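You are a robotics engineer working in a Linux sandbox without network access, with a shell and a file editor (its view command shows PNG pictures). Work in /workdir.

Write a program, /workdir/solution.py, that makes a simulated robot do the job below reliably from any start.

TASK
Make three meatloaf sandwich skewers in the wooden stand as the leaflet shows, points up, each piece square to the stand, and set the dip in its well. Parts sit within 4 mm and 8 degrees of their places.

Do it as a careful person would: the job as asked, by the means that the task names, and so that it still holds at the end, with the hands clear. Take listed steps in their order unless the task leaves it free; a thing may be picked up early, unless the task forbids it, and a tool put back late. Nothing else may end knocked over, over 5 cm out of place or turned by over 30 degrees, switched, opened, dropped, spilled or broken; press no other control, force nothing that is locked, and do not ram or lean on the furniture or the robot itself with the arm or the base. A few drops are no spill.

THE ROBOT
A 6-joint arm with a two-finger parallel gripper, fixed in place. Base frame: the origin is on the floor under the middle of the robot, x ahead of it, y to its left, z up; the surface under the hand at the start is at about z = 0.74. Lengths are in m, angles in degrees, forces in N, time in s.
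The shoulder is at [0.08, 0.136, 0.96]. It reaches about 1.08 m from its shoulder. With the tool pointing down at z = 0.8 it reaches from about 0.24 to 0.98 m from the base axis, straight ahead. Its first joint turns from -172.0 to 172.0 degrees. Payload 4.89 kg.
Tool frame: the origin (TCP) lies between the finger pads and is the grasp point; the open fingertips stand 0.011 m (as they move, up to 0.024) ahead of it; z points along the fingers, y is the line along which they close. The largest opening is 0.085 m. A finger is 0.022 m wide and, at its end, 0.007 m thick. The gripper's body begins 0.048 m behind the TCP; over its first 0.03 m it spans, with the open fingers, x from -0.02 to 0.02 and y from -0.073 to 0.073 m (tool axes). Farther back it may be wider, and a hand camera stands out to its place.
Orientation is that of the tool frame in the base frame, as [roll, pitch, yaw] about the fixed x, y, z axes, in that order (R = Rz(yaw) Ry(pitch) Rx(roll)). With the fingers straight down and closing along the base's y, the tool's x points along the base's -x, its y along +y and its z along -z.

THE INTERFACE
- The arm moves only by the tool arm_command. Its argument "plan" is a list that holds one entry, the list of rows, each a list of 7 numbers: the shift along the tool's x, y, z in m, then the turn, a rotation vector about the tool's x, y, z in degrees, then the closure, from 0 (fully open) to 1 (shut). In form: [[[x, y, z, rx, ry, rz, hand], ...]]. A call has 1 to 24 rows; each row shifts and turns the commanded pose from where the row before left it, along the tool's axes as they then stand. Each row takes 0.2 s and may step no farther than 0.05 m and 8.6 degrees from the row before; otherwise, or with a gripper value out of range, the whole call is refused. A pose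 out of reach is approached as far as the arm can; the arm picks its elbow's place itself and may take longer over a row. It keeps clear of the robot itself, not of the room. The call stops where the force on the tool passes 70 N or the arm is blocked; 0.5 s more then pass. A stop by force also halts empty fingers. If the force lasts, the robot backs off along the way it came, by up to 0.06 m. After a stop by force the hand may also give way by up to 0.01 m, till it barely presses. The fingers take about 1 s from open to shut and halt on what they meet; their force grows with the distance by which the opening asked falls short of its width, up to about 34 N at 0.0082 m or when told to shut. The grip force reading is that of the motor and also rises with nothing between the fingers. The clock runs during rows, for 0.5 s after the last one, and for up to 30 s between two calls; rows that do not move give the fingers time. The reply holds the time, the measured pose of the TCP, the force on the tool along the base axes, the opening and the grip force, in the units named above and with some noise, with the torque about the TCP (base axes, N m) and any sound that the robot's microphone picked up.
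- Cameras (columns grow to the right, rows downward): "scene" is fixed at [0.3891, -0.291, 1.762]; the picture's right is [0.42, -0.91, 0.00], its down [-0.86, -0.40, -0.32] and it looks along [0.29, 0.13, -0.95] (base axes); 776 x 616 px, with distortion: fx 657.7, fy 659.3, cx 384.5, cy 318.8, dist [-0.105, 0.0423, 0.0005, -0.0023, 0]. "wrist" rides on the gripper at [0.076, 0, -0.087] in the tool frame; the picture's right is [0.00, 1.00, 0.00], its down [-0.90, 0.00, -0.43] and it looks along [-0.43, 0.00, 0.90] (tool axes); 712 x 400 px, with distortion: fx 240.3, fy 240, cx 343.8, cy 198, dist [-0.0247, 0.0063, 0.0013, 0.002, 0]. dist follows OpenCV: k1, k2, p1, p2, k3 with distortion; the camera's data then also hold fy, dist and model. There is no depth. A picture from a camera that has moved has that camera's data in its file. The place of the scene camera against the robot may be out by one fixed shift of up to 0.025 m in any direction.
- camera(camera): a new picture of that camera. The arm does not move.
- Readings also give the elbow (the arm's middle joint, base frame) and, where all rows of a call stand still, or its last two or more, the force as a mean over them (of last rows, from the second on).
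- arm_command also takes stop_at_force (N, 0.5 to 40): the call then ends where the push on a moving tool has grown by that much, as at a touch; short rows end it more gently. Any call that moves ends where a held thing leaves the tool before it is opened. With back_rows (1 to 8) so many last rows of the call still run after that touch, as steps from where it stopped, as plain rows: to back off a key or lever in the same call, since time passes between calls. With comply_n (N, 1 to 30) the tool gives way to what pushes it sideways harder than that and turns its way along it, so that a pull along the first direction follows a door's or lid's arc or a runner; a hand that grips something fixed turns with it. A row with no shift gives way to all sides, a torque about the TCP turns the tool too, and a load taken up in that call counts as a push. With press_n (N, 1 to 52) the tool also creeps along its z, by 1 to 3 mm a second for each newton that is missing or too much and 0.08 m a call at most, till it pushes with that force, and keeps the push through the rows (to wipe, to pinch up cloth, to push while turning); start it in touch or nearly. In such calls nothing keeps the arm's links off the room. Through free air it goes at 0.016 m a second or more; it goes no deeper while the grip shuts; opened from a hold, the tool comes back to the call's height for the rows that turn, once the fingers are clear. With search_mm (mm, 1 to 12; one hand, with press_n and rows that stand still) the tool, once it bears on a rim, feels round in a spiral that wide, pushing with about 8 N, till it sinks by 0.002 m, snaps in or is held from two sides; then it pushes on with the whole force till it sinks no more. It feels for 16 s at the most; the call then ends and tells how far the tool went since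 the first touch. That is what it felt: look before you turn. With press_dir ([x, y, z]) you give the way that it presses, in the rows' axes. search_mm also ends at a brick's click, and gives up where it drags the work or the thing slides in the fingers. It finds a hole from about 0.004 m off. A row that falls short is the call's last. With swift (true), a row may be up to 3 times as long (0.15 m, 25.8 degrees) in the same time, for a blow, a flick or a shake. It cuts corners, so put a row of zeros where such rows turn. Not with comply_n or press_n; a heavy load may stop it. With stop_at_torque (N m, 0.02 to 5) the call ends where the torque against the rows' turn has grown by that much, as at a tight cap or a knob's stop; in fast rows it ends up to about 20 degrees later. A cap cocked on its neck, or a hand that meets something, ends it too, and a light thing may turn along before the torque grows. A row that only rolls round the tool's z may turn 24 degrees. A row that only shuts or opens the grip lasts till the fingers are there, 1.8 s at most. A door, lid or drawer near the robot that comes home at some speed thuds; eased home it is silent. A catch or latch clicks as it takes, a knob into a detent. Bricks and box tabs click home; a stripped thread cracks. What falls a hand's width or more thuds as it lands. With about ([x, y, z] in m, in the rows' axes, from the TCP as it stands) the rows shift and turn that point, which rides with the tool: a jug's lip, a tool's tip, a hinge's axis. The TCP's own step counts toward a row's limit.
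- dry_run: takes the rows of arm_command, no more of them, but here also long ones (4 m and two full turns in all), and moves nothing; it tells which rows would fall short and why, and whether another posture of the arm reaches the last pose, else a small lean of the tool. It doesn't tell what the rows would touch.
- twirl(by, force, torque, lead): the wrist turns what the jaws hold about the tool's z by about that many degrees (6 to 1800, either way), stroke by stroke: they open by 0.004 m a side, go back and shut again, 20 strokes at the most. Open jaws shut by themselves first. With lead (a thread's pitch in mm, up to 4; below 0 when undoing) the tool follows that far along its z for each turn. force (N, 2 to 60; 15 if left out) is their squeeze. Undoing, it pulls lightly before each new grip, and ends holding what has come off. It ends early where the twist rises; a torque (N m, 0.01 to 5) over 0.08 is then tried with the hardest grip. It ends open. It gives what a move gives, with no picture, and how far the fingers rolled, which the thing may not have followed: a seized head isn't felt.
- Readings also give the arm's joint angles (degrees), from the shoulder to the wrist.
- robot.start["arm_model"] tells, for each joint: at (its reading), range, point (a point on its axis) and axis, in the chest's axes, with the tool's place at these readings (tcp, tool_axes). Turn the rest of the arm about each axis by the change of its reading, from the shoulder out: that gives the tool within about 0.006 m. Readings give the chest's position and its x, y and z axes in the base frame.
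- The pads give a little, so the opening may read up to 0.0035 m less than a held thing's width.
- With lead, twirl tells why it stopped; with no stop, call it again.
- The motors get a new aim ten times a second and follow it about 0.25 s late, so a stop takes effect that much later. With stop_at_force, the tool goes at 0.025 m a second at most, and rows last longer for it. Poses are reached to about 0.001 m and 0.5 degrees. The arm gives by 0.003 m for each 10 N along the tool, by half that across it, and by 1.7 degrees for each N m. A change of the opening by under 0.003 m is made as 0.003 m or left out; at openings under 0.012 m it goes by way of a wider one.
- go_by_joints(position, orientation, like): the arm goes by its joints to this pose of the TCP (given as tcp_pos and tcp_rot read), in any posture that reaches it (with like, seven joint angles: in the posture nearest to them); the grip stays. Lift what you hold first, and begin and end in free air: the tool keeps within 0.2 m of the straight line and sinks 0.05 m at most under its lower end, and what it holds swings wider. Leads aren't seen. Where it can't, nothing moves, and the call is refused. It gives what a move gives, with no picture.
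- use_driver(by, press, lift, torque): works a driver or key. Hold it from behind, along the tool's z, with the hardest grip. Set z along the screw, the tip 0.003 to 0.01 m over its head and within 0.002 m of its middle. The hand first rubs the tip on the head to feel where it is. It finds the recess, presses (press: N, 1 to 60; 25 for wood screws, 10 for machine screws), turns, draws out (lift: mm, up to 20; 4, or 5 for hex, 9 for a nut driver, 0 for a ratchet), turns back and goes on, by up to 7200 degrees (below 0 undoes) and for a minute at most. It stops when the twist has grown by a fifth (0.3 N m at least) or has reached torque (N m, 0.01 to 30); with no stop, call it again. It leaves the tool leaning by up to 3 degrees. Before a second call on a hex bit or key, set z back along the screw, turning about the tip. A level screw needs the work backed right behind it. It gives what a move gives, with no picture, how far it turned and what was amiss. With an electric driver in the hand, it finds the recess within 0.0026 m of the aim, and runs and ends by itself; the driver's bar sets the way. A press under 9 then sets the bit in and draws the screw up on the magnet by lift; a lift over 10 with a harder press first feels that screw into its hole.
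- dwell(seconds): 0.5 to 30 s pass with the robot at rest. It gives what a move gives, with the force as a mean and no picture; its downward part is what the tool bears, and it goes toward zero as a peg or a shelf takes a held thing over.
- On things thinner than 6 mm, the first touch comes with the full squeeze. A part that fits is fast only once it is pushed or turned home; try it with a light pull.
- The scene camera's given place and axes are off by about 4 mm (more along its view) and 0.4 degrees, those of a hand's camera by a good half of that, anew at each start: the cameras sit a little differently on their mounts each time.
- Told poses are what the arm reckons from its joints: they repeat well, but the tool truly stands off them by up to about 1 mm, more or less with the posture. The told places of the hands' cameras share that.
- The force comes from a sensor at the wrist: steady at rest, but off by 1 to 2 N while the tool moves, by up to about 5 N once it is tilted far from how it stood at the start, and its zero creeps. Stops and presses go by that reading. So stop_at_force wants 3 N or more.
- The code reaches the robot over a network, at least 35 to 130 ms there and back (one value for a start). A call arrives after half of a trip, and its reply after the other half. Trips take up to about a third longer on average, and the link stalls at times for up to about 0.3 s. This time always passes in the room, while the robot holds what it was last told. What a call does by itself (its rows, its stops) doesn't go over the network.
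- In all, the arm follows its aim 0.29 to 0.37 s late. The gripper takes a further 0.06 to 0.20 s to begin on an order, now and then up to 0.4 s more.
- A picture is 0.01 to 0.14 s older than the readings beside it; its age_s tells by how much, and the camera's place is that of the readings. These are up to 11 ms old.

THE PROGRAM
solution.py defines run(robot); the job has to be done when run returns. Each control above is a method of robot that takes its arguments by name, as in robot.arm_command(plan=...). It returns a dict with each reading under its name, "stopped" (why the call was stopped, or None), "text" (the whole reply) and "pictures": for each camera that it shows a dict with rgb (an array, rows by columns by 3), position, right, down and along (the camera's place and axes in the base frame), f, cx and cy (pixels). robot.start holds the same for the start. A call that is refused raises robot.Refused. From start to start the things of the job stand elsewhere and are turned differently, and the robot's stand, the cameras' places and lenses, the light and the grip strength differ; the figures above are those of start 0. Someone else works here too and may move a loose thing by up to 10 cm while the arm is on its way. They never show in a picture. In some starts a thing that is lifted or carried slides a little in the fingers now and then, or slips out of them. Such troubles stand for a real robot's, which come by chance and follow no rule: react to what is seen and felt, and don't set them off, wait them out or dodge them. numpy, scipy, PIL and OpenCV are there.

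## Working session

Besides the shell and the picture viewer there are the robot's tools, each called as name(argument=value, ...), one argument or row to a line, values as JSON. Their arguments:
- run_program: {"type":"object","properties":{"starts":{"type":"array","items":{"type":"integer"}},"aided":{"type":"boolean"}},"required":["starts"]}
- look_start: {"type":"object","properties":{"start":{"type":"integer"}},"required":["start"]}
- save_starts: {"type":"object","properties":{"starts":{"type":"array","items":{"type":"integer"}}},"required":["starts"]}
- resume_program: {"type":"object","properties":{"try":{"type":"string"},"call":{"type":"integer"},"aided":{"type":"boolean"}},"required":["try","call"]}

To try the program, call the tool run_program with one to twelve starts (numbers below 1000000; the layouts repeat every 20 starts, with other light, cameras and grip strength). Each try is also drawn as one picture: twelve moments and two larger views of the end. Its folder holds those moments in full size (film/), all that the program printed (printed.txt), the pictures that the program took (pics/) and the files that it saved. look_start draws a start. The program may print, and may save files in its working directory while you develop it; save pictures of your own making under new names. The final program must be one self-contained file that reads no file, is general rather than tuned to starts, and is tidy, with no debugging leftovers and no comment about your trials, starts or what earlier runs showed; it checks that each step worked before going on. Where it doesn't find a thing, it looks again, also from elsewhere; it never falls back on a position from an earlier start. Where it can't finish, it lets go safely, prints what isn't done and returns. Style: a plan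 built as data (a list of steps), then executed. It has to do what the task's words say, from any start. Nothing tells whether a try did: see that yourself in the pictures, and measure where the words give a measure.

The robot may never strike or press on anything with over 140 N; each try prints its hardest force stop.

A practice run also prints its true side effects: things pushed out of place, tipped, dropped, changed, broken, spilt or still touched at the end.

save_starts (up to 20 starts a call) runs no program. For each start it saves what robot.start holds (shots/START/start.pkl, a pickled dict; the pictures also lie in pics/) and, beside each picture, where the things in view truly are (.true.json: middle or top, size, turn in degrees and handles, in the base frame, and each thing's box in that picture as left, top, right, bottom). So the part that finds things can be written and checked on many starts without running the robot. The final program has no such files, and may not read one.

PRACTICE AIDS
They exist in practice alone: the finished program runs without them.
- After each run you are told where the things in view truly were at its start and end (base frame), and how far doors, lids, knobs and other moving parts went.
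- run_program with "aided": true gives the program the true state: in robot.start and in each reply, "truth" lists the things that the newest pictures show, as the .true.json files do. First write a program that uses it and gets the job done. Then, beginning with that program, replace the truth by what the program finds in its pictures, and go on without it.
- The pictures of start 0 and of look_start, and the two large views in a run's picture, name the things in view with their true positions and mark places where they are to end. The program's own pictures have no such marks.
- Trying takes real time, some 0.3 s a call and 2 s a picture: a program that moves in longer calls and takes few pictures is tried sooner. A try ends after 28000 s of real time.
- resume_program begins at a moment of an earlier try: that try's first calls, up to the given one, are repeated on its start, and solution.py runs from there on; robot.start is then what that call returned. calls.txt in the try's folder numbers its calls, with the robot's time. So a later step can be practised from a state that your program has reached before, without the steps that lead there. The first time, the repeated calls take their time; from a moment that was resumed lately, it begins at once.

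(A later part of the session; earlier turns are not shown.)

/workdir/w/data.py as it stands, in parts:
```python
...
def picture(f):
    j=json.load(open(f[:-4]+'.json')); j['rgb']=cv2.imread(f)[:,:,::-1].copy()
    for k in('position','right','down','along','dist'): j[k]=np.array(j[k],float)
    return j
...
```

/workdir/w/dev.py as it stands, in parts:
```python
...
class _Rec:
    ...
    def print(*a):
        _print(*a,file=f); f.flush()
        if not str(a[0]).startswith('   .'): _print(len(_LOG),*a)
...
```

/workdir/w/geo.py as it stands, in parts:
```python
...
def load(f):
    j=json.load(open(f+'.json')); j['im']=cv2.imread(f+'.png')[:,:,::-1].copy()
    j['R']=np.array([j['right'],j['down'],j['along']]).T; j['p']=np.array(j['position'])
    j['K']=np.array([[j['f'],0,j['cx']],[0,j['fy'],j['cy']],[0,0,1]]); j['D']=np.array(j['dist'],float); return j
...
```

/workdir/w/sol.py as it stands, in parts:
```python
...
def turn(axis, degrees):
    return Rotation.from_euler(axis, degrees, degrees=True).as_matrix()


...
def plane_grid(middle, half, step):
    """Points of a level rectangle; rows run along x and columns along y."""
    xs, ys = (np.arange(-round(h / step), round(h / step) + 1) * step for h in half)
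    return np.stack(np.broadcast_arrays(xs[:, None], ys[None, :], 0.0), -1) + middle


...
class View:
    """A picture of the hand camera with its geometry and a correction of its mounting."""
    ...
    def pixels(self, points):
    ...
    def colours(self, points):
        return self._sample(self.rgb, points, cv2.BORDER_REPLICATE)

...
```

View /workdir/w/m0.png

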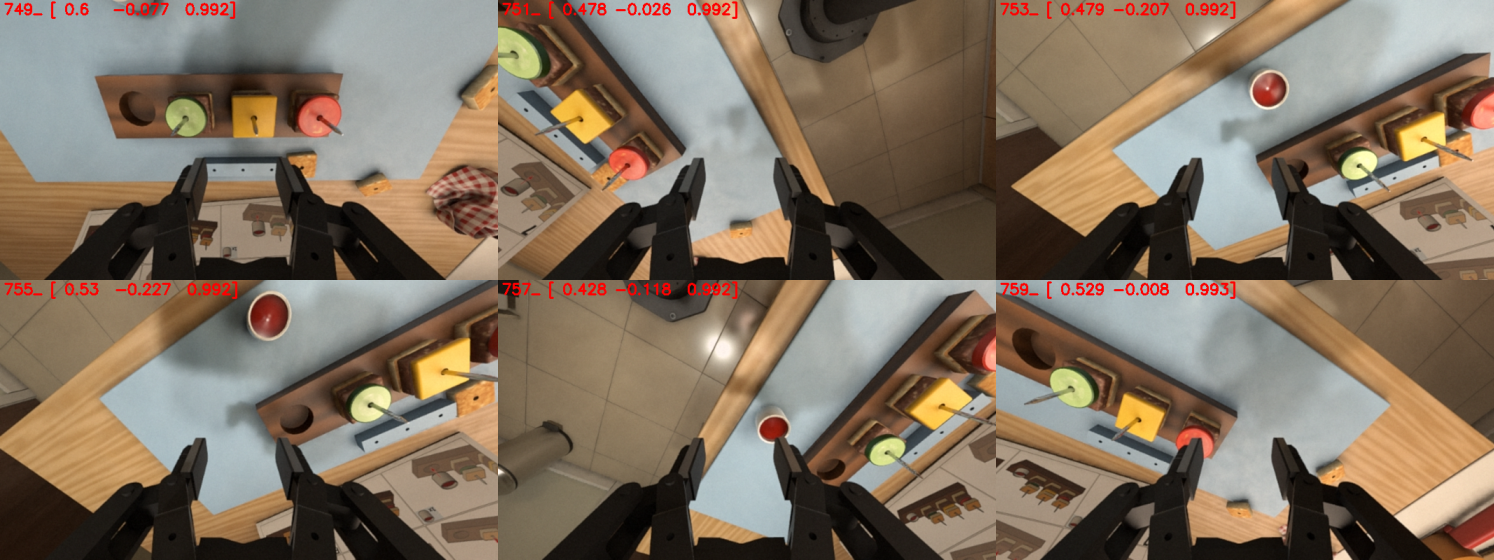

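View /workdir/w/m1.png

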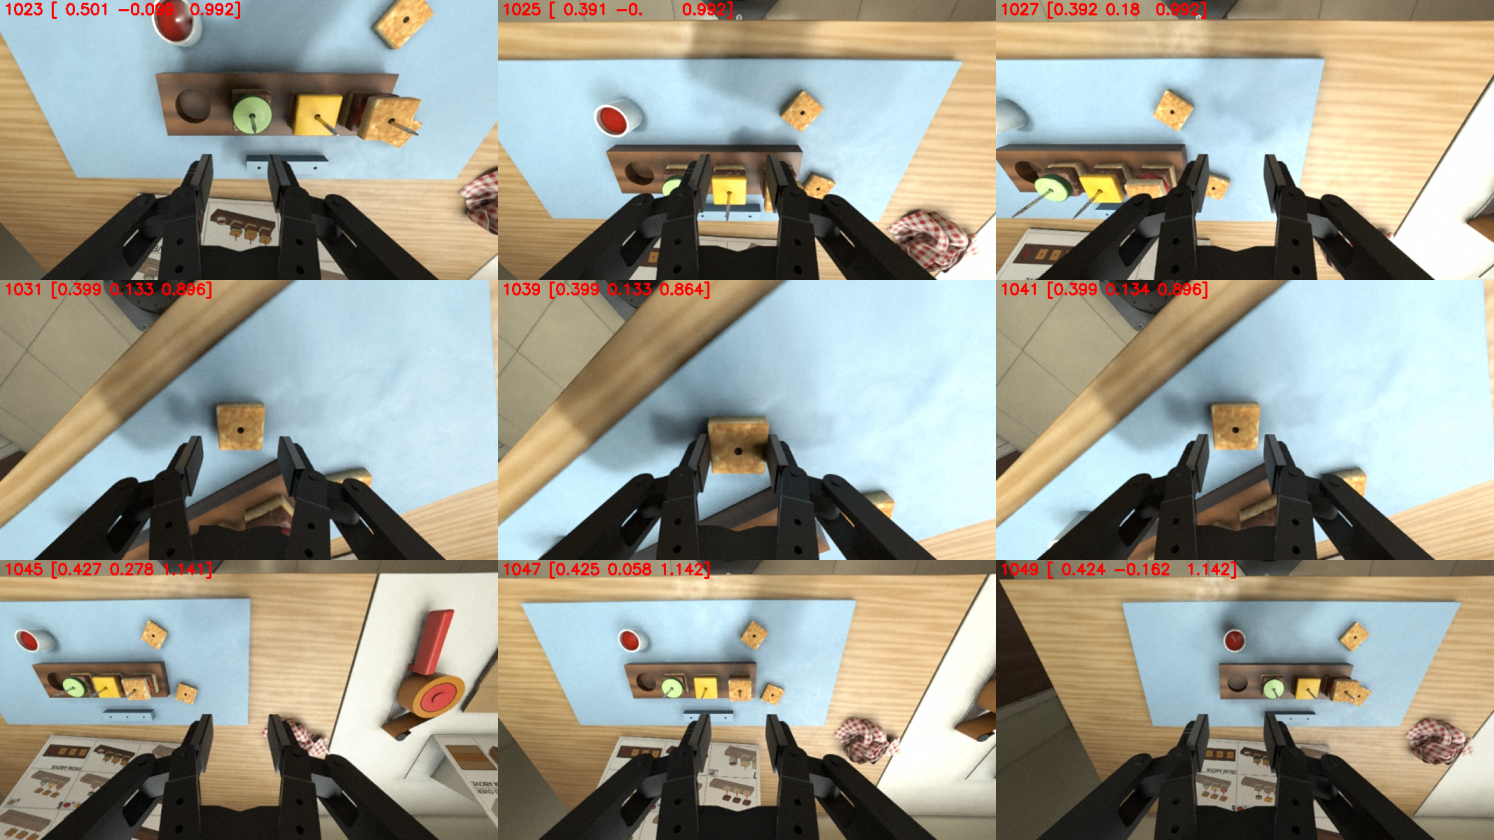

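```bash
cd /workdir && cp solution.py w/final_v7.py && cp -r src w/src_v7 && sh w/build.sh && tail -n 3 solution.py && sed -n 120,266p src/d_things.py
```

```text
    try: _run(_Rec(robot))
    except Exception: print(_tb.format_exc())
    finally: _save(robot)
            weights = weights + weight.sum(-1)
    return total / np.maximum(weights, 1e-6)


def leaning_axes(rows):
    """Axes for rows of (yaw, lean about x, lean about y), in degrees."""
    lean = Rotation.from_rotvec(np.column_stack([rows[:, 1:], np.zeros(len(rows))]), degrees=True)
    return (lean * Rotation.from_euler("z", rows[:, :1], degrees=True)).as_matrix()


def level_axes(yaws):
    return Rotation.from_euler("z", yaws[:, None], degrees=True).as_matrix()


def fit_piece(views, kind, top, may_lie_flat):
    """The pose of a piece whose hole is at top, and the support that its edges give."""
    def score(rows):
        return edge_support(views, kind, np.tile(top, (len(rows), 1)), leaning_axes(rows))

    yaws = [0.0] if kind.is_round else np.arange(0.0, 90.0, 4.0)
    spin = 0.0 if kind.is_round else 2.0
    rows = np.array([(yaw, 0, 0) for yaw in yaws])
    flat = climb(score, rows[score(rows).argmax()], (spin, 0, 0), 5)
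    leans = [lean[:2] for tilt in (8, 15, 22, 29, 37, 46) for lean in circle(tilt, 2 + tilt // 2)]
    rows = np.array([(yaw, *lean) for yaw in yaws for lean in leans])
    fits = [climb(score, row, (spin, 3, 3), 8) for row in rows[np.argsort(-score(rows))[:3]]]
    leaning = max(fits, key=lambda fit: fit[1])
    is_flat = may_lie_flat and (np.hypot(*leaning[0][1:]) < 8 or leaning[1] < 1.1 * flat[1])
    row, support = flat if is_flat else leaning
    return Block.of(kind, top, leaning_axes(row[None])[0]), support


def readings_of(top, group, rests, cast):
    """For each kind that a hole's face may belong to, the merit of that reading and the piece."""
    colour = max((sighting.colour for sighting in group), key=saturation)
    nearest = sorted((sighting.view for sighting in group), key=lambda view: np.linalg.norm(view.position - top))[:3]
    readings = {}
    for kind in FOODS:
        if looks_like(colour, kind, cast):
            may_lie_flat = min(abs(top[2] - kind.height - z) for z in rests) < 0.003
            piece, support = fit_piece(nearest, kind, top, may_lie_flat)
            hovers = piece.tilt < 5 and not may_lie_flat
            readings[kind] = support - hue_miss(colour, kind, cast) - 0.1 * hovers, piece
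            piece.merit=readings[kind][0]; piece.colour=colour; piece.all=readings #DBG
    return readings


def find_foods(views, board, stand, cast, wanted, expected):
    """The loose pieces that at least two of the views show; in doubt they are taken for the expected kinds."""
    board_z = board.top[2]
    rests = board_z, board_z - BOARD_THICKNESS, stand.top[2]
    holes = [readings_of(top, group, rests, cast)
             for top, group in match_holes([s for view in views for s in spot_foods(view, board_z)], board_z)
             if wanted(top) and min(s.uneven for s in group) < 0.06 and np.median([s.mottle for s in group]) < 0.1]
    seats = [(kind, 0.2) for kind in expected] + [(kind, 0.35) for kind in FOODS for _ in holes]
    gains = np.array([[hole[kind][0] - least if kind in hole else 0.0 for kind, least in seats] for hole in holes])
    gains = gains.reshape(len(holes), len(seats)).clip(0)
    return [holes[i][seats[j][0]][1] for i, j in zip(*optimize.linear_sum_assignment(-gains)) if gains[i, j] > 0]


def rim_support(views, tops, axes):
    """How well the pictures show the pot's white rim, from 0 to 1, for each of a stack of poses."""
    outward = np.einsum("nij,kj->nki", axes, circle(1.0, 32))
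    total = weights = 0.0
    for view in views:
        reach = max(0.0028, 2.2 * np.linalg.norm(tops[0] - view.position) / view.focal[0])
        rings = (tops[:, None] + outward * (DIP_RIM + k * reach) for k in (-1, 0, 1))
        inner, rim, outer = (np.log(view.colours(ring) + 8.0) for ring in rings)
        step_in = (rim - inner)[..., 1:].mean(-1).clip(0)
        step_out = (rim - outer).max(-1).clip(0)
        seen = view.sees(tops[:, None] + outward * DIP_RIM)
        total = total + (seen * (0.6 * step_in / (step_in + 0.4) + 0.4 * step_out / (step_out + 0.2))).sum(-1)
        weights = weights + seen.sum(-1)
    return total / np.maximum(weights, 24)


def fit_pot(views, guess):
    """The pose of the pot whose rim is near a guess, and the support that the rim gives."""
    def score(rows):
        return rim_support(views, rows[:, :3], leaning_axes(np.column_stack([np.zeros(len(rows)), rows[:, 3:]])))

    fits = []
    for lean in (np.zeros(3), *circle(18.0, 6)):
        rows = np.array([(*point, *lean[:2]) for dz in np.arange(-0.012, 0.013, 0.004)
                         for point in plane_grid(guess + UP * dz, (0.012, 0.012), 0.002).reshape(-1, 3)])
        fits.append(climb(score, rows[score(rows).argmax()], (0.001, 0.001, 0.002, 5, 5)))
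    row, support = max(fits, key=lambda fit: fit[1])
    if np.hypot(*row[3:]) < 6:
        row, support = climb(score, (*row[:3], 0, 0), (0.0005, 0.0005, 0.0005, 0, 0), 6)
    return Block.of(DIP, row[:3], leaning_axes(np.array([[0, *row[3:]]]))[0]), support


def find_pot(views, board, foods):
    """The pot as a red disc inside a white rim; None if the views do not show it."""
    step = 0.002
    rim_z = board.top[2] + DIP.height - 0.004
    guesses = []
    for view in views:
        grid = ground_in_view(view, rim_z - 0.006, step)
        red = np.clip((hue_of(view.colours(grid))[..., 0] - 0.5) / 0.3, 0, 1) * view.sees(grid)
        red = ndimage.gaussian_filter(red, 0.008 / step) * (board.beside(grid) < BOARD_MARGIN)
        for index in peaks(red, 0.3, 15):
            if all(flat_distance(view.slide(grid[index], food.top), food.top) > 0.02 for food in foods):
                guesses.append((red[index], grid[index]))
    best, pot, tried = 0.42, None, []
    for _, guess in sorted(guesses, key=lambda guess: -guess[0]):
        if len(tried) < 10 and best < 0.55 and all(flat_distance(guess, other) > 0.02 for other in tried):
            tried.append(guess)
            guess = at_height(np.mean([g for _, g in guesses if flat_distance(g, guess) < 0.02], 0), rim_z)
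            showing = [view for view in views if view.sees(guess + circle(0.02, 8)).all()]
            showing = sorted(showing, key=lambda view: np.linalg.norm(view.position - guess))[:3]
            if len(showing) > 1:
                thing, support = fit_pot(showing, guess)
                if support > best:
                    best, pot = support, thing
    return pot


def fit_stand(views, guess, reach):
    """The stand placed by its edges, within reach of a guess; None if the views show no such edges."""
    def axes_of(rows):
        return guess.axes @ level_axes(rows[:, 2])

    def score(rows):
        return edge_support(views, guess, guess.top + rows[:, :2] @ guess.axes[:, :2].T, axes_of(rows))

    shifts = plane_grid(np.zeros(3), (reach, reach), 0.001).reshape(-1, 3)
    rows = np.array([(x, y, yaw) for x, y, _ in shifts for yaw in np.arange(-300 * reach, 301 * reach, 0.3)])
    row, support = climb(score, rows[score(rows).argmax()], (0.0005, 0.0005, 0.15), 8)
    dbg('fit_stand', row * [1000, 1000, 1], round(support, 2))
    return Block(guess.point(*row[:2]), axes_of(row[None])[0], STAND_SIZE) if support > 0.3 else None


def sight_top(view, thing, reach):
    """Where one view puts the middle of a thing's top, within reach and in the plane of that top; else None."""
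    if thing.kind is not DIP:
        return centre_dot(view, thing.top, FOOD_HOLE, thing.axes, reach)

    def score(shifts):
        return rim_support([view], thing.top + shifts @ thing.axes[:, :2].T, np.tile(thing.axes, (len(shifts), 1, 1)))

    shifts = plane_grid(np.zeros(3), (reach, reach), 0.001).reshape(-1, 3)[:, :2]
    shift, support = climb(score, shifts[score(shifts).argmax()], (0.0005, 0.0005), 6)
    dbg('rim', round(support, 2))
    return thing.top + thing.axes[:, :2] @ shift if support > 0.35 else None
```

run_program(
  starts=[121,124],
)

```text
start 121: the program ran to its end; ended at 1054 s after 795 calls; force stops 0; side effects: none; picture: runs/034_start121/film.png
truly, at the start (base frame, m): dip pot middle [0.527, -0.193, 0.771], turned 61.0 degrees; toast square middle [0.761, 0.02, 0.759], turned 96.0 degrees; toast square middle [0.552, 0.237, 0.759], turned 91.0 degrees; steel skewer middle [0.76, -0.031, 0.804], turned -90.0 degrees; meatloaf square middle [0.496, -0.352, 0.76], turned 91.0 degrees; tomato slice middle [0.683, -0.413, 0.757], turned 7.0 degrees; toast square middle [0.549, 0.036, 0.759], turned -150.0 degrees; toast square middle [0.639, 0.256, 0.756], turned 152.0 degrees; steel skewer middle [0.76, -0.076, 0.804], turned -90.0 degrees; meatloaf square middle [0.79, -0.487, 0.748], turned -8.0 degrees; cheese square middle [0.598, -0.503, 0.745], turned -85.0 degrees; toast square middle [0.807, 0.159, 0.757], turned 132.0 degrees; toast square middle [0.728, 0.221, 0.759], turned 155.0 degrees; steel skewer middle [0.76, -0.121, 0.804], turned -90.0 degrees; meatloaf square middle [0.784, -0.378, 0.76], turned 145.0 degrees; cucumber slice middle [0.51, -0.459, 0.755], turned -114.0 degrees
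truly, at the end (base frame, m): dip pot middle [0.66, -0.212, 0.775], turned 141.0 degrees; toast square middle [0.659, -0.137, 0.823], turned 90.0 degrees; toast square middle [0.66, 0.007, 0.783], turned 180.0 degrees; steel skewer middle [0.66, 0.007, 0.808], turned -90.0 degrees; meatloaf square middle [0.66, 0.007, 0.798], turned -180.0 degrees; tomato slice middle [0.66, 0.007, 0.811], turned -74.0 degrees; toast square middle [0.661, -0.136, 0.783], turned -90.0 degrees; toast square middle [0.66, 0.008, 0.823], turned 90.0 degrees; steel skewer middle [0.66, -0.065, 0.808], turned -90.0 degrees; meatloaf square middle [0.66, -0.136, 0.798], turned 90.0 degrees; cheese square middle [0.66, -0.065, 0.811], turned 0.0 degrees; toast square middle [0.661, -0.065, 0.823], turned -180.0 degrees; toast square middle [0.66, -0.064, 0.783], turned 92.0 degrees; steel skewer middle [0.66, -0.137, 0.808], turned -90.0 degrees; meatloaf square middle [0.66, -0.065, 0.798], turned 90.0 degrees; skewer stand middle [0.66, -0.105, 0.764], turned -90.0 degrees
422 thread meatloaf on skewer 3 as layer 2: the meatloaf is not where it was
795 The three skewers and the dip are in the stand.

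start 124: the program ran to its end; ended at 963 s after 773 calls; force stops 0; side effects: none; picture: runs/034_start124/film.png
truly, at the start (base frame, m): dip pot middle [0.465, -0.169, 0.771], turned -136.0 degrees; toast square middle [0.467, 0.184, 0.759], turned 10.0 degrees; toast square middle [0.436, 0.265, 0.759], turned 63.0 degrees; steel skewer middle [0.66, 0.019, 0.804], turned -90.0 degrees; meatloaf square middle [0.426, -0.094, 0.76], turned 67.0 degrees; tomato slice middle [0.576, -0.413, 0.754], turned 71.0 degrees; toast square middle [0.598, 0.138, 0.759], turned 68.0 degrees; toast square middle [0.55, 0.288, 0.759], turned -167.0 degrees; steel skewer middle [0.66, -0.026, 0.804], turned -90.0 degrees; meatloaf square middle [0.449, -0.392, 0.76], turned 178.0 degrees; cheese square middle [0.675, -0.398, 0.757], turned -41.0 degrees; toast square middle [0.458, 0.083, 0.759], turned -36.0 degrees; toast square middle [0.673, 0.176, 0.759], turned 57.0 degrees; steel skewer middle [0.66, -0.071, 0.804], turned -90.0 degrees; meatloaf square middle [0.678, -0.216, 0.76], turned 90.0 degrees; cucumber slice middle [0.474, -0.26, 0.757], turned -135.0 degrees
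truly, at the end (base frame, m): dip pot middle [0.56, -0.164, 0.775], turned 139.0 degrees; toast square middle [0.561, 0.057, 0.783], turned 90.0 degrees; toast square middle [0.559, -0.087, 0.783], turned 0.0 degrees; steel skewer middle [0.559, 0.058, 0.808], turned -90.0 degrees; meatloaf square middle [0.559, -0.087, 0.798], turned 0.0 degrees; tomato slice middle [0.56, 0.058, 0.811], turned 162.0 degrees; toast square middle [0.559, -0.086, 0.823], turned 90.0 degrees; toast square middle [0.56, -0.015, 0.783], turned -92.0 degrees; steel skewer middle [0.559, -0.015, 0.808], turned -90.0 degrees; meatloaf square middle [0.559, -0.015, 0.798], turned 90.0 degrees; cheese square middle [0.56, -0.015, 0.811], turned -90.0 degrees; toast square middle [0.56, -0.014, 0.823], turned -90.0 degrees; toast square middle [0.559, 0.057, 0.823], turned 0.0 degrees; steel skewer middle [0.559, -0.087, 0.808], turned -90.0 degrees; meatloaf square middle [0.56, 0.057, 0.798], turned -1.0 degrees; cucumber slice middle [0.56, -0.087, 0.811], turned -53.0 degrees
433 thread tomato on skewer 1 as layer 3: the tomato slipped out of the fingers
773 The three skewers and the dip are in the stand.
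```

```bash
cd /workdir && python3 - <<'E'
import cv2,glob,numpy as np,json
def fs(r): return sorted(glob.glob(f'runs/{r}/pics/*_wrist.png'),key=lambda f:int(f.split('/')[-1].split('_')[0]))
L=[]
for f in fs('033_start124'):
    j=json.load(open(f[:-3]+'json')); p=np.array(j['position'])
    if np.hypot(p[0]-0.4,p[1]-0.13)<0.02 and p[2]<0.91: L.append(f); print(f.split('/')[-1],p.round(4),end=' | ')
print(j.keys())
ims=[]
for f in L[:12]:
    im=cv2.imread(f)[130:310,250:440]; im=cv2.resize(im,None,fx=2,fy=2,interpolation=cv2.INTER_CUBIC)
    cv2.putText(im,f.split('/')[-1][:4],(5,20),0,0.7,(0,0,255),2); ims.append(im)
cv2.imwrite('w/m0.png',np.vstack([np.hstack(ims[i:i+4]) for i in range(0,12,4)]))
E
grep " grip " runs/034_start124/full.txt | cut -c1-90 | head -30
```

```text
730_wrist.png [0.3974 0.1287 0.8955] | 739_wrist.png [0.3976 0.1286 0.864 ] | 741_wrist.png [0.3975 0.1281 0.8956] | 774_wrist.png [0.3972 0.1316 0.8955] | 782_wrist.png [0.398  0.1312 0.8643] | 784_wrist.png [0.3974 0.1314 0.8954] | 817_wrist.png [0.3979 0.1315 0.8955] | 825_wrist.png [0.3975 0.1318 0.8639] | 827_wrist.png [0.3976 0.1318 0.8961] | 860_wrist.png [0.3982 0.1333 0.8955] | 868_wrist.png [0.398  0.1332 0.8637] | 870_wrist.png [0.3978 0.1328 0.896 ] | 903_wrist.png [0.3991 0.1328 0.8954] | 911_wrist.png [0.3988 0.1326 0.8639] | 913_wrist.png [0.3987 0.1328 0.8962] | 946_wrist.png [0.3978 0.1325 0.8957] | 954_wrist.png [0.3978 0.1322 0.864 ] | 956_wrist.png [0.3979 0.1322 0.896 ] | 988_wrist.png [0.3987 0.1331 0.8958] | 997_wrist.png [0.3985 0.1331 0.8641] | 999_wrist.png [0.3983 0.1333 0.8961] | 1031_wrist.png [0.3988 0.1333 0.8961] | 1039_wrist.png [0.3992 0.1333 0.864 ] | 1041_wrist.png [0.3994 0.1341 0.8961] | dict_keys(['position', 'right', 'down', 'along', 'f', 'cx', 'cy', 'fy',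 'dist', 'model', 'age_s'])
   . 51 grip skewer 0.0 0.0043 39.9 [0.5, -0.5, 0.8]
   . 96 grip skewer 0.0 0.0043 39.8 [0.6, 0.2, 0.6]
   . 140 grip skewer 0.0 0.0043 39.7 [1.0, -0.4, 0.6]
   . 190 grip toast 43.6 0.0448 3.0 [0.6, -0.2, 1.3]
   . 229 grip toast 43.6 0.0448 4.2 [1.3, -0.7, 2.0]
   . 269 grip toast 43.6 0.0448 3.4 [1.2, -0.1, 1.9]
   . 308 grip meatloaf 43.2 0.0443 2.2 [1.2, -0.3, 1.7]
   . 347 grip meatloaf 43.2 0.044 3.8 [1.2, -0.5, 2.2]
   . 386 grip meatloaf 43.2 0.044 3.7 [1.4, -0.4, 1.7]
   . 425 grip tomato 44.1 0.044 0.8 [0.5, -1.3, 1.2]
   . 469 grip tomato 44.1 0.044 1.5 [0.9, -0.5, 1.0]
   . 518 grip cheese 45.5 0.0467 2.4 [1.4, -0.3, 0.9]
   . 567 grip cucumber 42.0 0.0429 1.3 [1.5, -0.9, 1.1]
   . 617 grip toast 43.6 0.0448 3.2 [1.7, -1.1, 1.1]
   . 656 grip toast 43.6 0.0448 4.4 [1.3, -1.0, 2.6]
   . 695 grip toast 43.6 0.0448 4.3 [2.0, -0.8, 1.5]
   . 729 grip dip 42.5 0.0448 16.4 [1.8, -0.5, 0.8]
```

View /workdir/w/m0.png

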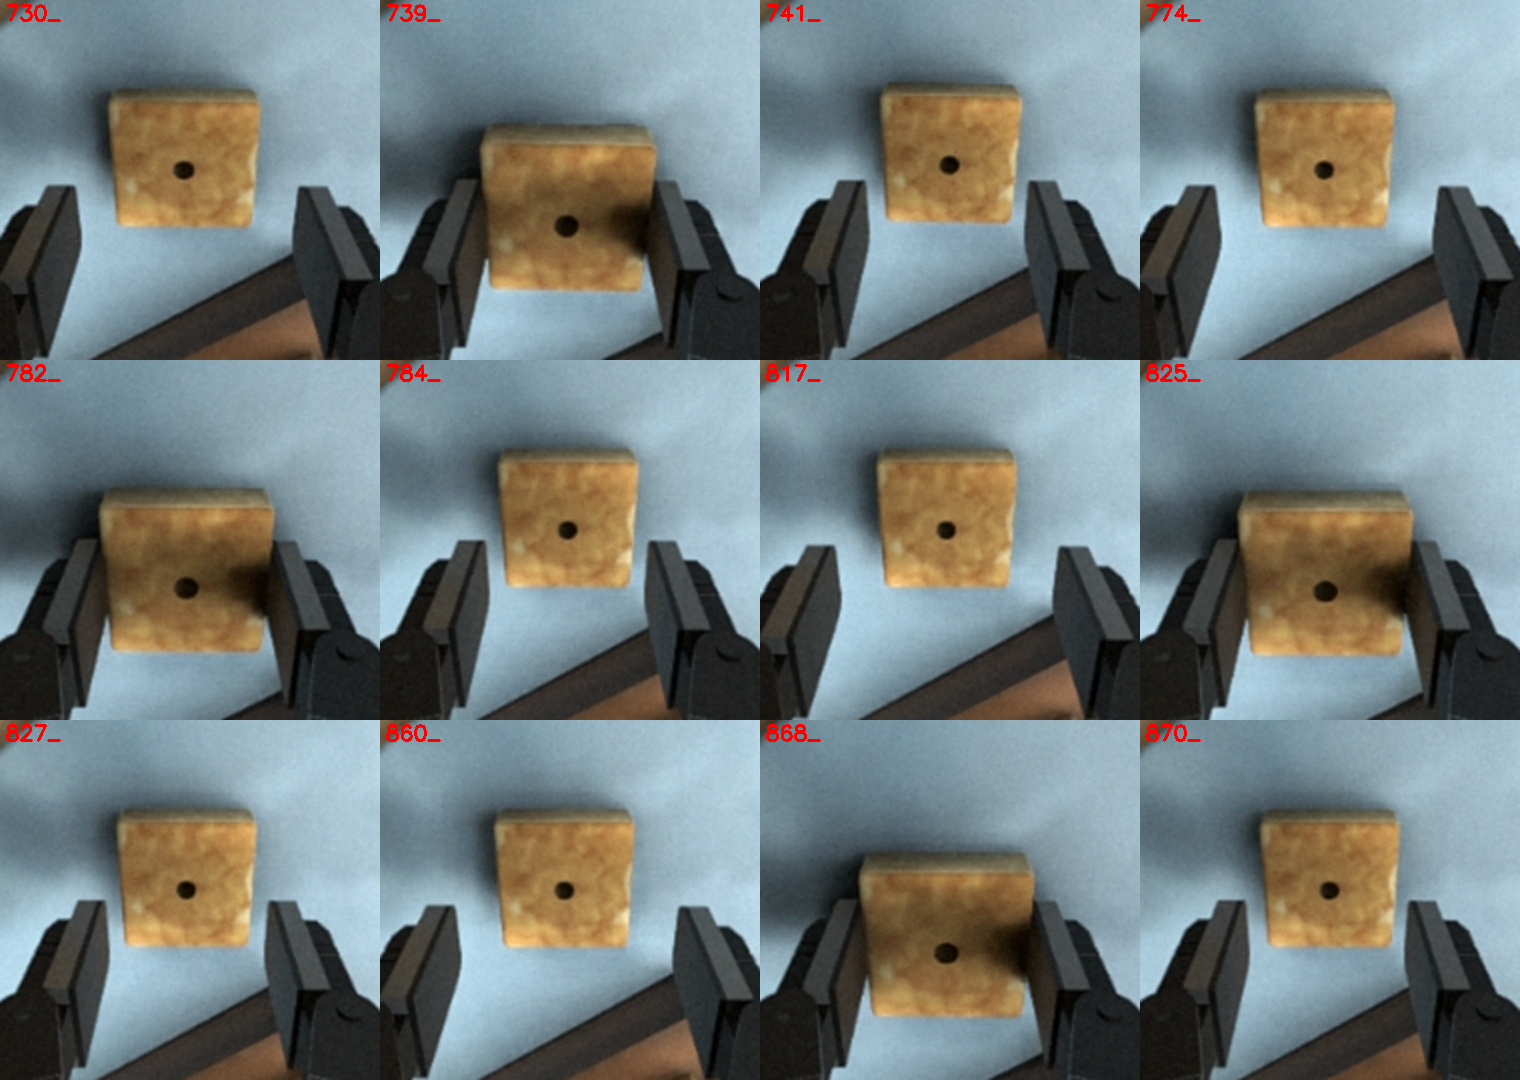

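```bash
cd /workdir && python3 - <<'E'
import cv2,glob,numpy as np,json
def fs(r): return sorted(glob.glob(f'runs/{r}/pics/*_wrist.png'),key=lambda f:int(f.split('/')[-1].split('_')[0]))
L=[]
for f in fs('033_start124'):
    n=int(f.split('/')[-1].split('_')[0])
    j=json.load(open(f[:-3]+'json')); p=np.array(j['position'])
    if 440<n<545: print(n,p.round(3),end=' | ')
    if 440<n<545 and p[2]<0.93: L.append(f)
ims=[]
for f in L[:9]:
    im=cv2.imread(f)[60:360,160:540]; im=cv2.resize(im,None,fx=1.2,fy=1.2,interpolation=cv2.INTER_CUBIC)
    cv2.putText(im,f.split('/')[-1][:4],(5,20),0,0.7,(0,0,255),2); ims.append(im)
while len(ims)%3: ims.append(ims[0]*0)
cv2.imwrite('w/m0.png',np.vstack([np.hstack(ims[i:i+3]) for i in range(0,len(ims),3)]))
E

```

```text
441 [ 0.56  -0.012  0.959] | 449 [ 0.49  -0.175  0.992] | 451 [0.491 0.004 0.991] | 453 [ 0.5   -0.027  0.991] | 455 [0.496 0.059 0.992] | 457 [0.502 0.143 0.992] | 459 [ 0.506 -0.381  0.992] | 461 [ 0.506 -0.56   0.993] | 465 [ 0.548 -0.526  0.857] | 471 [ 0.55  -0.515  0.828] | 473 [ 0.549 -0.526  0.857] | 474 [ 0.549 -0.526  0.857] | 476 [ 0.549 -0.526  0.882] | 478 [ 0.654 -0.308  0.912] | 480 [ 0.655 -0.015  0.912] | 482 [ 0.656 -0.015  0.986] | 484 [ 0.562 -0.015  0.987] | 487 [0.426 0.277 1.141] | 489 [0.426 0.057 1.142] | 491 [ 0.425 -0.164  1.142] | 493 [ 0.424 -0.384  1.141] | 495 [ 0.584 -0.384  1.141] | 498 [ 0.585 -0.164  1.141] | 500 [0.587 0.056 1.141] | 502 [0.588 0.277 1.141] | 505 [0.501 0.144 0.992] | 507 [0.496 0.058 0.992] | 509 [ 0.501 -0.027  0.992] | 511 [0.542 0.04  0.992] | 513 [0.542 0.22  0.992] | 519 [0.697 0.083 0.907] | 524 [0.703 0.068 0.88 ] | 526 [0.697 0.083 0.907] | 527 [0.697 0.083 0.907] | 529 [0.696 0.083 0.943] | 531 [0.594 0.111 0.919] | 533 [0.595 0.111 0.878] | 535 [0.594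 0.111 0.86 ] | 537 [0.594 0.112 0.847] | 543 [0.445 0.067 0.991] | 
```

View /workdir/w/m0.png

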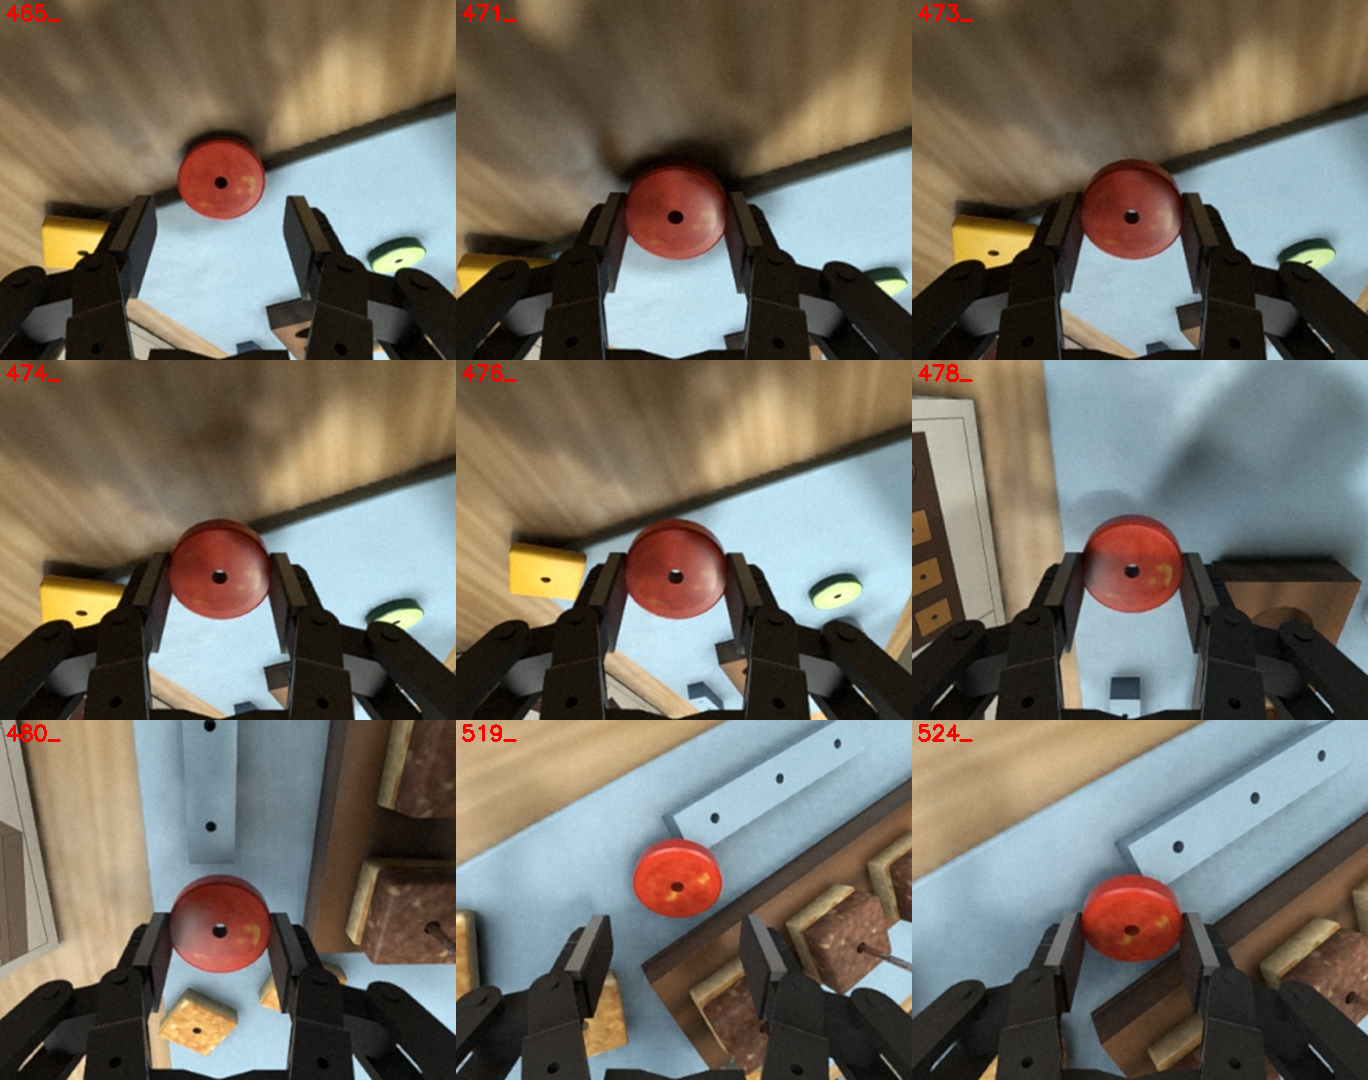

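```bash
cd /workdir && python3 - <<'E'
import cv2,glob,numpy as np,json
def fs(r): return sorted(glob.glob(f'runs/{r}/pics/*_wrist.png'),key=lambda f:int(f.split('/')[-1].split('_')[0]))
L=[]
for f in fs('033_start124'):
    n=int(f.split('/')[-1].split('_')[0])
    j=json.load(open(f[:-3]+'json')); p=np.array(j['position'])
    if 530<n<575: print(n,p.round(3),end=' | '); L.append(f)
ims=[]
for f in L[:12]:
    im=cv2.imread(f)[20:330,150:550]; im=cv2.resize(im,None,fx=1,fy=1,interpolation=cv2.INTER_CUBIC)
    cv2.putText(im,f.split('/')[-1][:4],(5,20),0,0.7,(0,0,255),2); ims.append(im)
while len(ims)%4: ims.append(ims[0]*0)
cv2.imwrite('w/m0.png',np.vstack([np.hstack(ims[i:i+4]) for i in range(0,len(ims),4)]))
E
sed -n 495,530p runs/033_start124/calls.txt | tr '\n' ';'
```

```text
531 [0.594 0.111 0.919] | 533 [0.595 0.111 0.878] | 535 [0.594 0.111 0.86 ] | 537 [0.594 0.112 0.847] | 543 [0.445 0.067 0.991] | 545 [0.446 0.248 0.991] | 549 [0.438 0.17  0.894] | 554 [0.439 0.17  0.863] | 556 [0.439 0.17  0.895] | 557 [0.439 0.17  0.895] | 559 [0.439 0.17  0.907] | 561 [0.466 0.201 0.907] | 563 [0.465 0.134 0.908] | 565 [0.465 0.134 0.988] | 567 [0.562 0.135 0.988] | 568 [0.562 0.135 0.988] | 570 [0.563 0.133 0.975] | 572 [0.563 0.133 0.967] | 574 [0.563 0.133 0.963] | 495 627.9 s arm_command;496 627.9 s camera;497 630.0 s arm_command;498 630.0 s camera;499 631.8 s arm_command;500 633.3 s arm_command;501 634.9 s arm_command;502 634.9 s camera;503 636.7 s arm_command;504 640.5 s arm_command;505 642.0 s arm_command;506 642.9 s arm_command;507 643.0 s camera;508 644.5 s arm_command;509 644.6 s camera;510 644.7 s camera;511 645.9 s arm_command;512 646.0 s camera;513 649.1 s arm_command;514 649.2 s camera;515 650.6 s arm_command;516 650.6 s camera;517 652.0 s arm_command;518 652.1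 s camera;519 653.7 s arm_command;520 653.7 s camera;521 653.8 s camera;522 655.3 s arm_command;523 655.4 s camera;524 657.9 s arm_command;525 658.0 s camera;526 659.4 s arm_command;527 659.4 s camera;528 659.5 s camera;529 662.6 s arm_command;530 664.4 s arm_command;
```

View /workdir/w/m0.png

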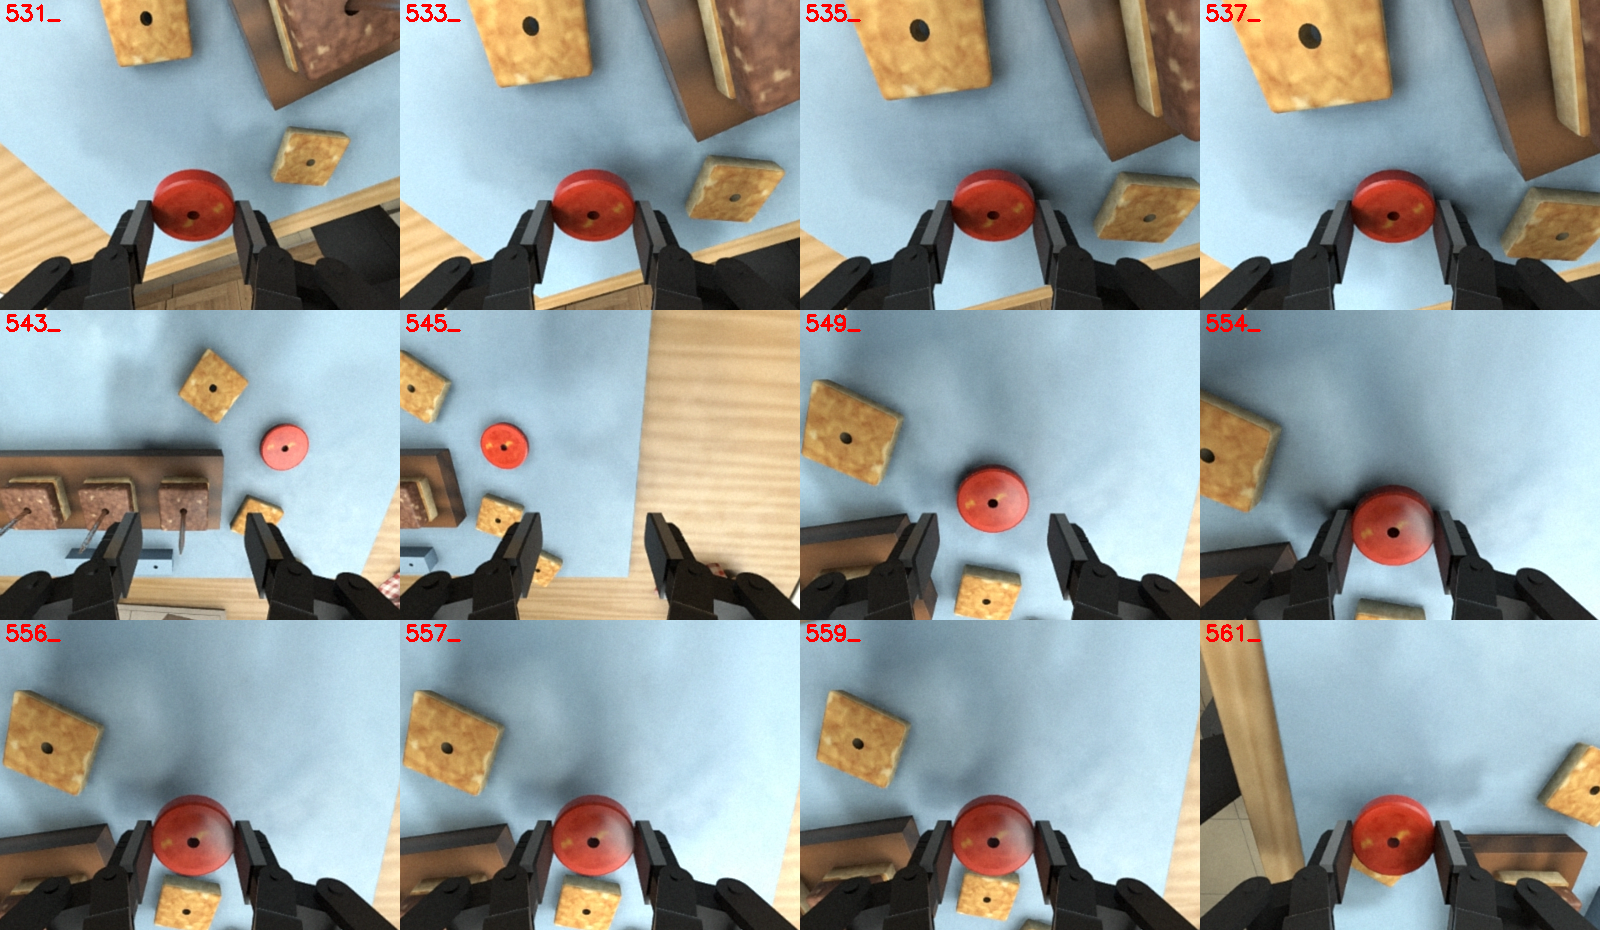

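```bash
cd /workdir && cat w/data.py | head -20; python3 - <<'E'
import sys; sys.path.insert(0,'w')
import cv2,glob,numpy as np,json,sol
from data import picture
def fs(r): return sorted(glob.glob(f'runs/{r}/pics/*_wrist.png'),key=lambda f:int(f.split('/')[-1].split('_')[0]))
top=np.array([0.458,0.083,0.766])
rows=[]
for r in ('033_start124','034_start124'):
    ims=[]
    for f in fs(r):
        j=json.load(open(f[:-3]+'json')); p=np.array(j['position'])
        if np.hypot(*(p-top)[:2])<0.085 and p[2]<1.0:
            v=sol.View(picture(f))
            g=sol.plane_grid(np.zeros(3),(0.035,0.035),0.0004)@sol.turn('z',-36).T+top
            px=v.pixels(top)
            if not(30<px[0]<680 and 30<px[1]<260): continue
            im=np.ascontiguousarray(v.colours(g)[...,::-1].astype(np.uint8))
            cv2.putText(im,f.split('/')[-1][:4],(5,20),0,0.6,(0,0,255),2); ims.append(im)
    print(len(ims)); 
    k=[i for i in range(len(ims))]
    if r[:3]=='033': k=k[:-30]
    idx=np.linspace(0,len(k)-1,8).round().astype(int) if r[:3]=='033' else list(range(len(ims)))[-12:-4]
    rows.append(np.hstack([ims[i] for i in idx]))
cv2.imwrite('w/m0.png',np.vstack(rows))
E
grep "take toast" runs/034_start124/full.txt | cut -c1-140
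```

```text
import json,glob,cv2,numpy as np,os
def shots(run):
    log=json.load(open(run+'/log.json'))
    fs=sorted(glob.glob(run+'/pics/*_wrist.png'))[1:]
    assert len(fs)==len(log),(len(fs),len(log))
    for l,f in zip(log,fs): l['file']=f
    return log
def picture(f):
    j=json.load(open(f[:-4]+'.json')); j['rgb']=cv2.imread(f)[:,:,::-1].copy()
    for k in('position','right','down','along','dist'): j[k]=np.array(j[k],float)
    return j
def runs(): return sorted([r for r in glob.glob('runs/00[67]_start*') if os.path.exists(r+'/log.json')],key=lambda r:int(r.split('start')[1]))
45
28
   . 182 take toast [0.4669 0.185  0.7659] yaw 10.5 tilt 0.0 heading 10.5 lean 0.0 open 58.0 merit 6.0
   . 221 take toast [0.55   0.2889 0.7656] yaw 12.5 tilt 0.0 heading 12.5 lean 0.0 open 58.0 merit 6.0
   . 261 take toast [0.4359 0.266  0.7657] yaw 62.5 tilt 0.0 heading -27.5 lean 0.0 open 58.0 merit 5.9
   . 609 take toast [0.673  0.1766 0.7651] yaw 57.5 tilt 0.0 heading -32.5 lean 0.0 open 58.0 merit 5.9
   . 648 take toast [0.458  0.0842 0.7662] yaw 54.5 tilt 0.0 heading -35.5 lean 0.0 open 58.0 merit 5.9
   . 687 take toast [0.5981 0.1387 0.7654] yaw 67.5 tilt 0.0 heading -112.5 lean 0.0 open 58.0 merit 5.5
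```

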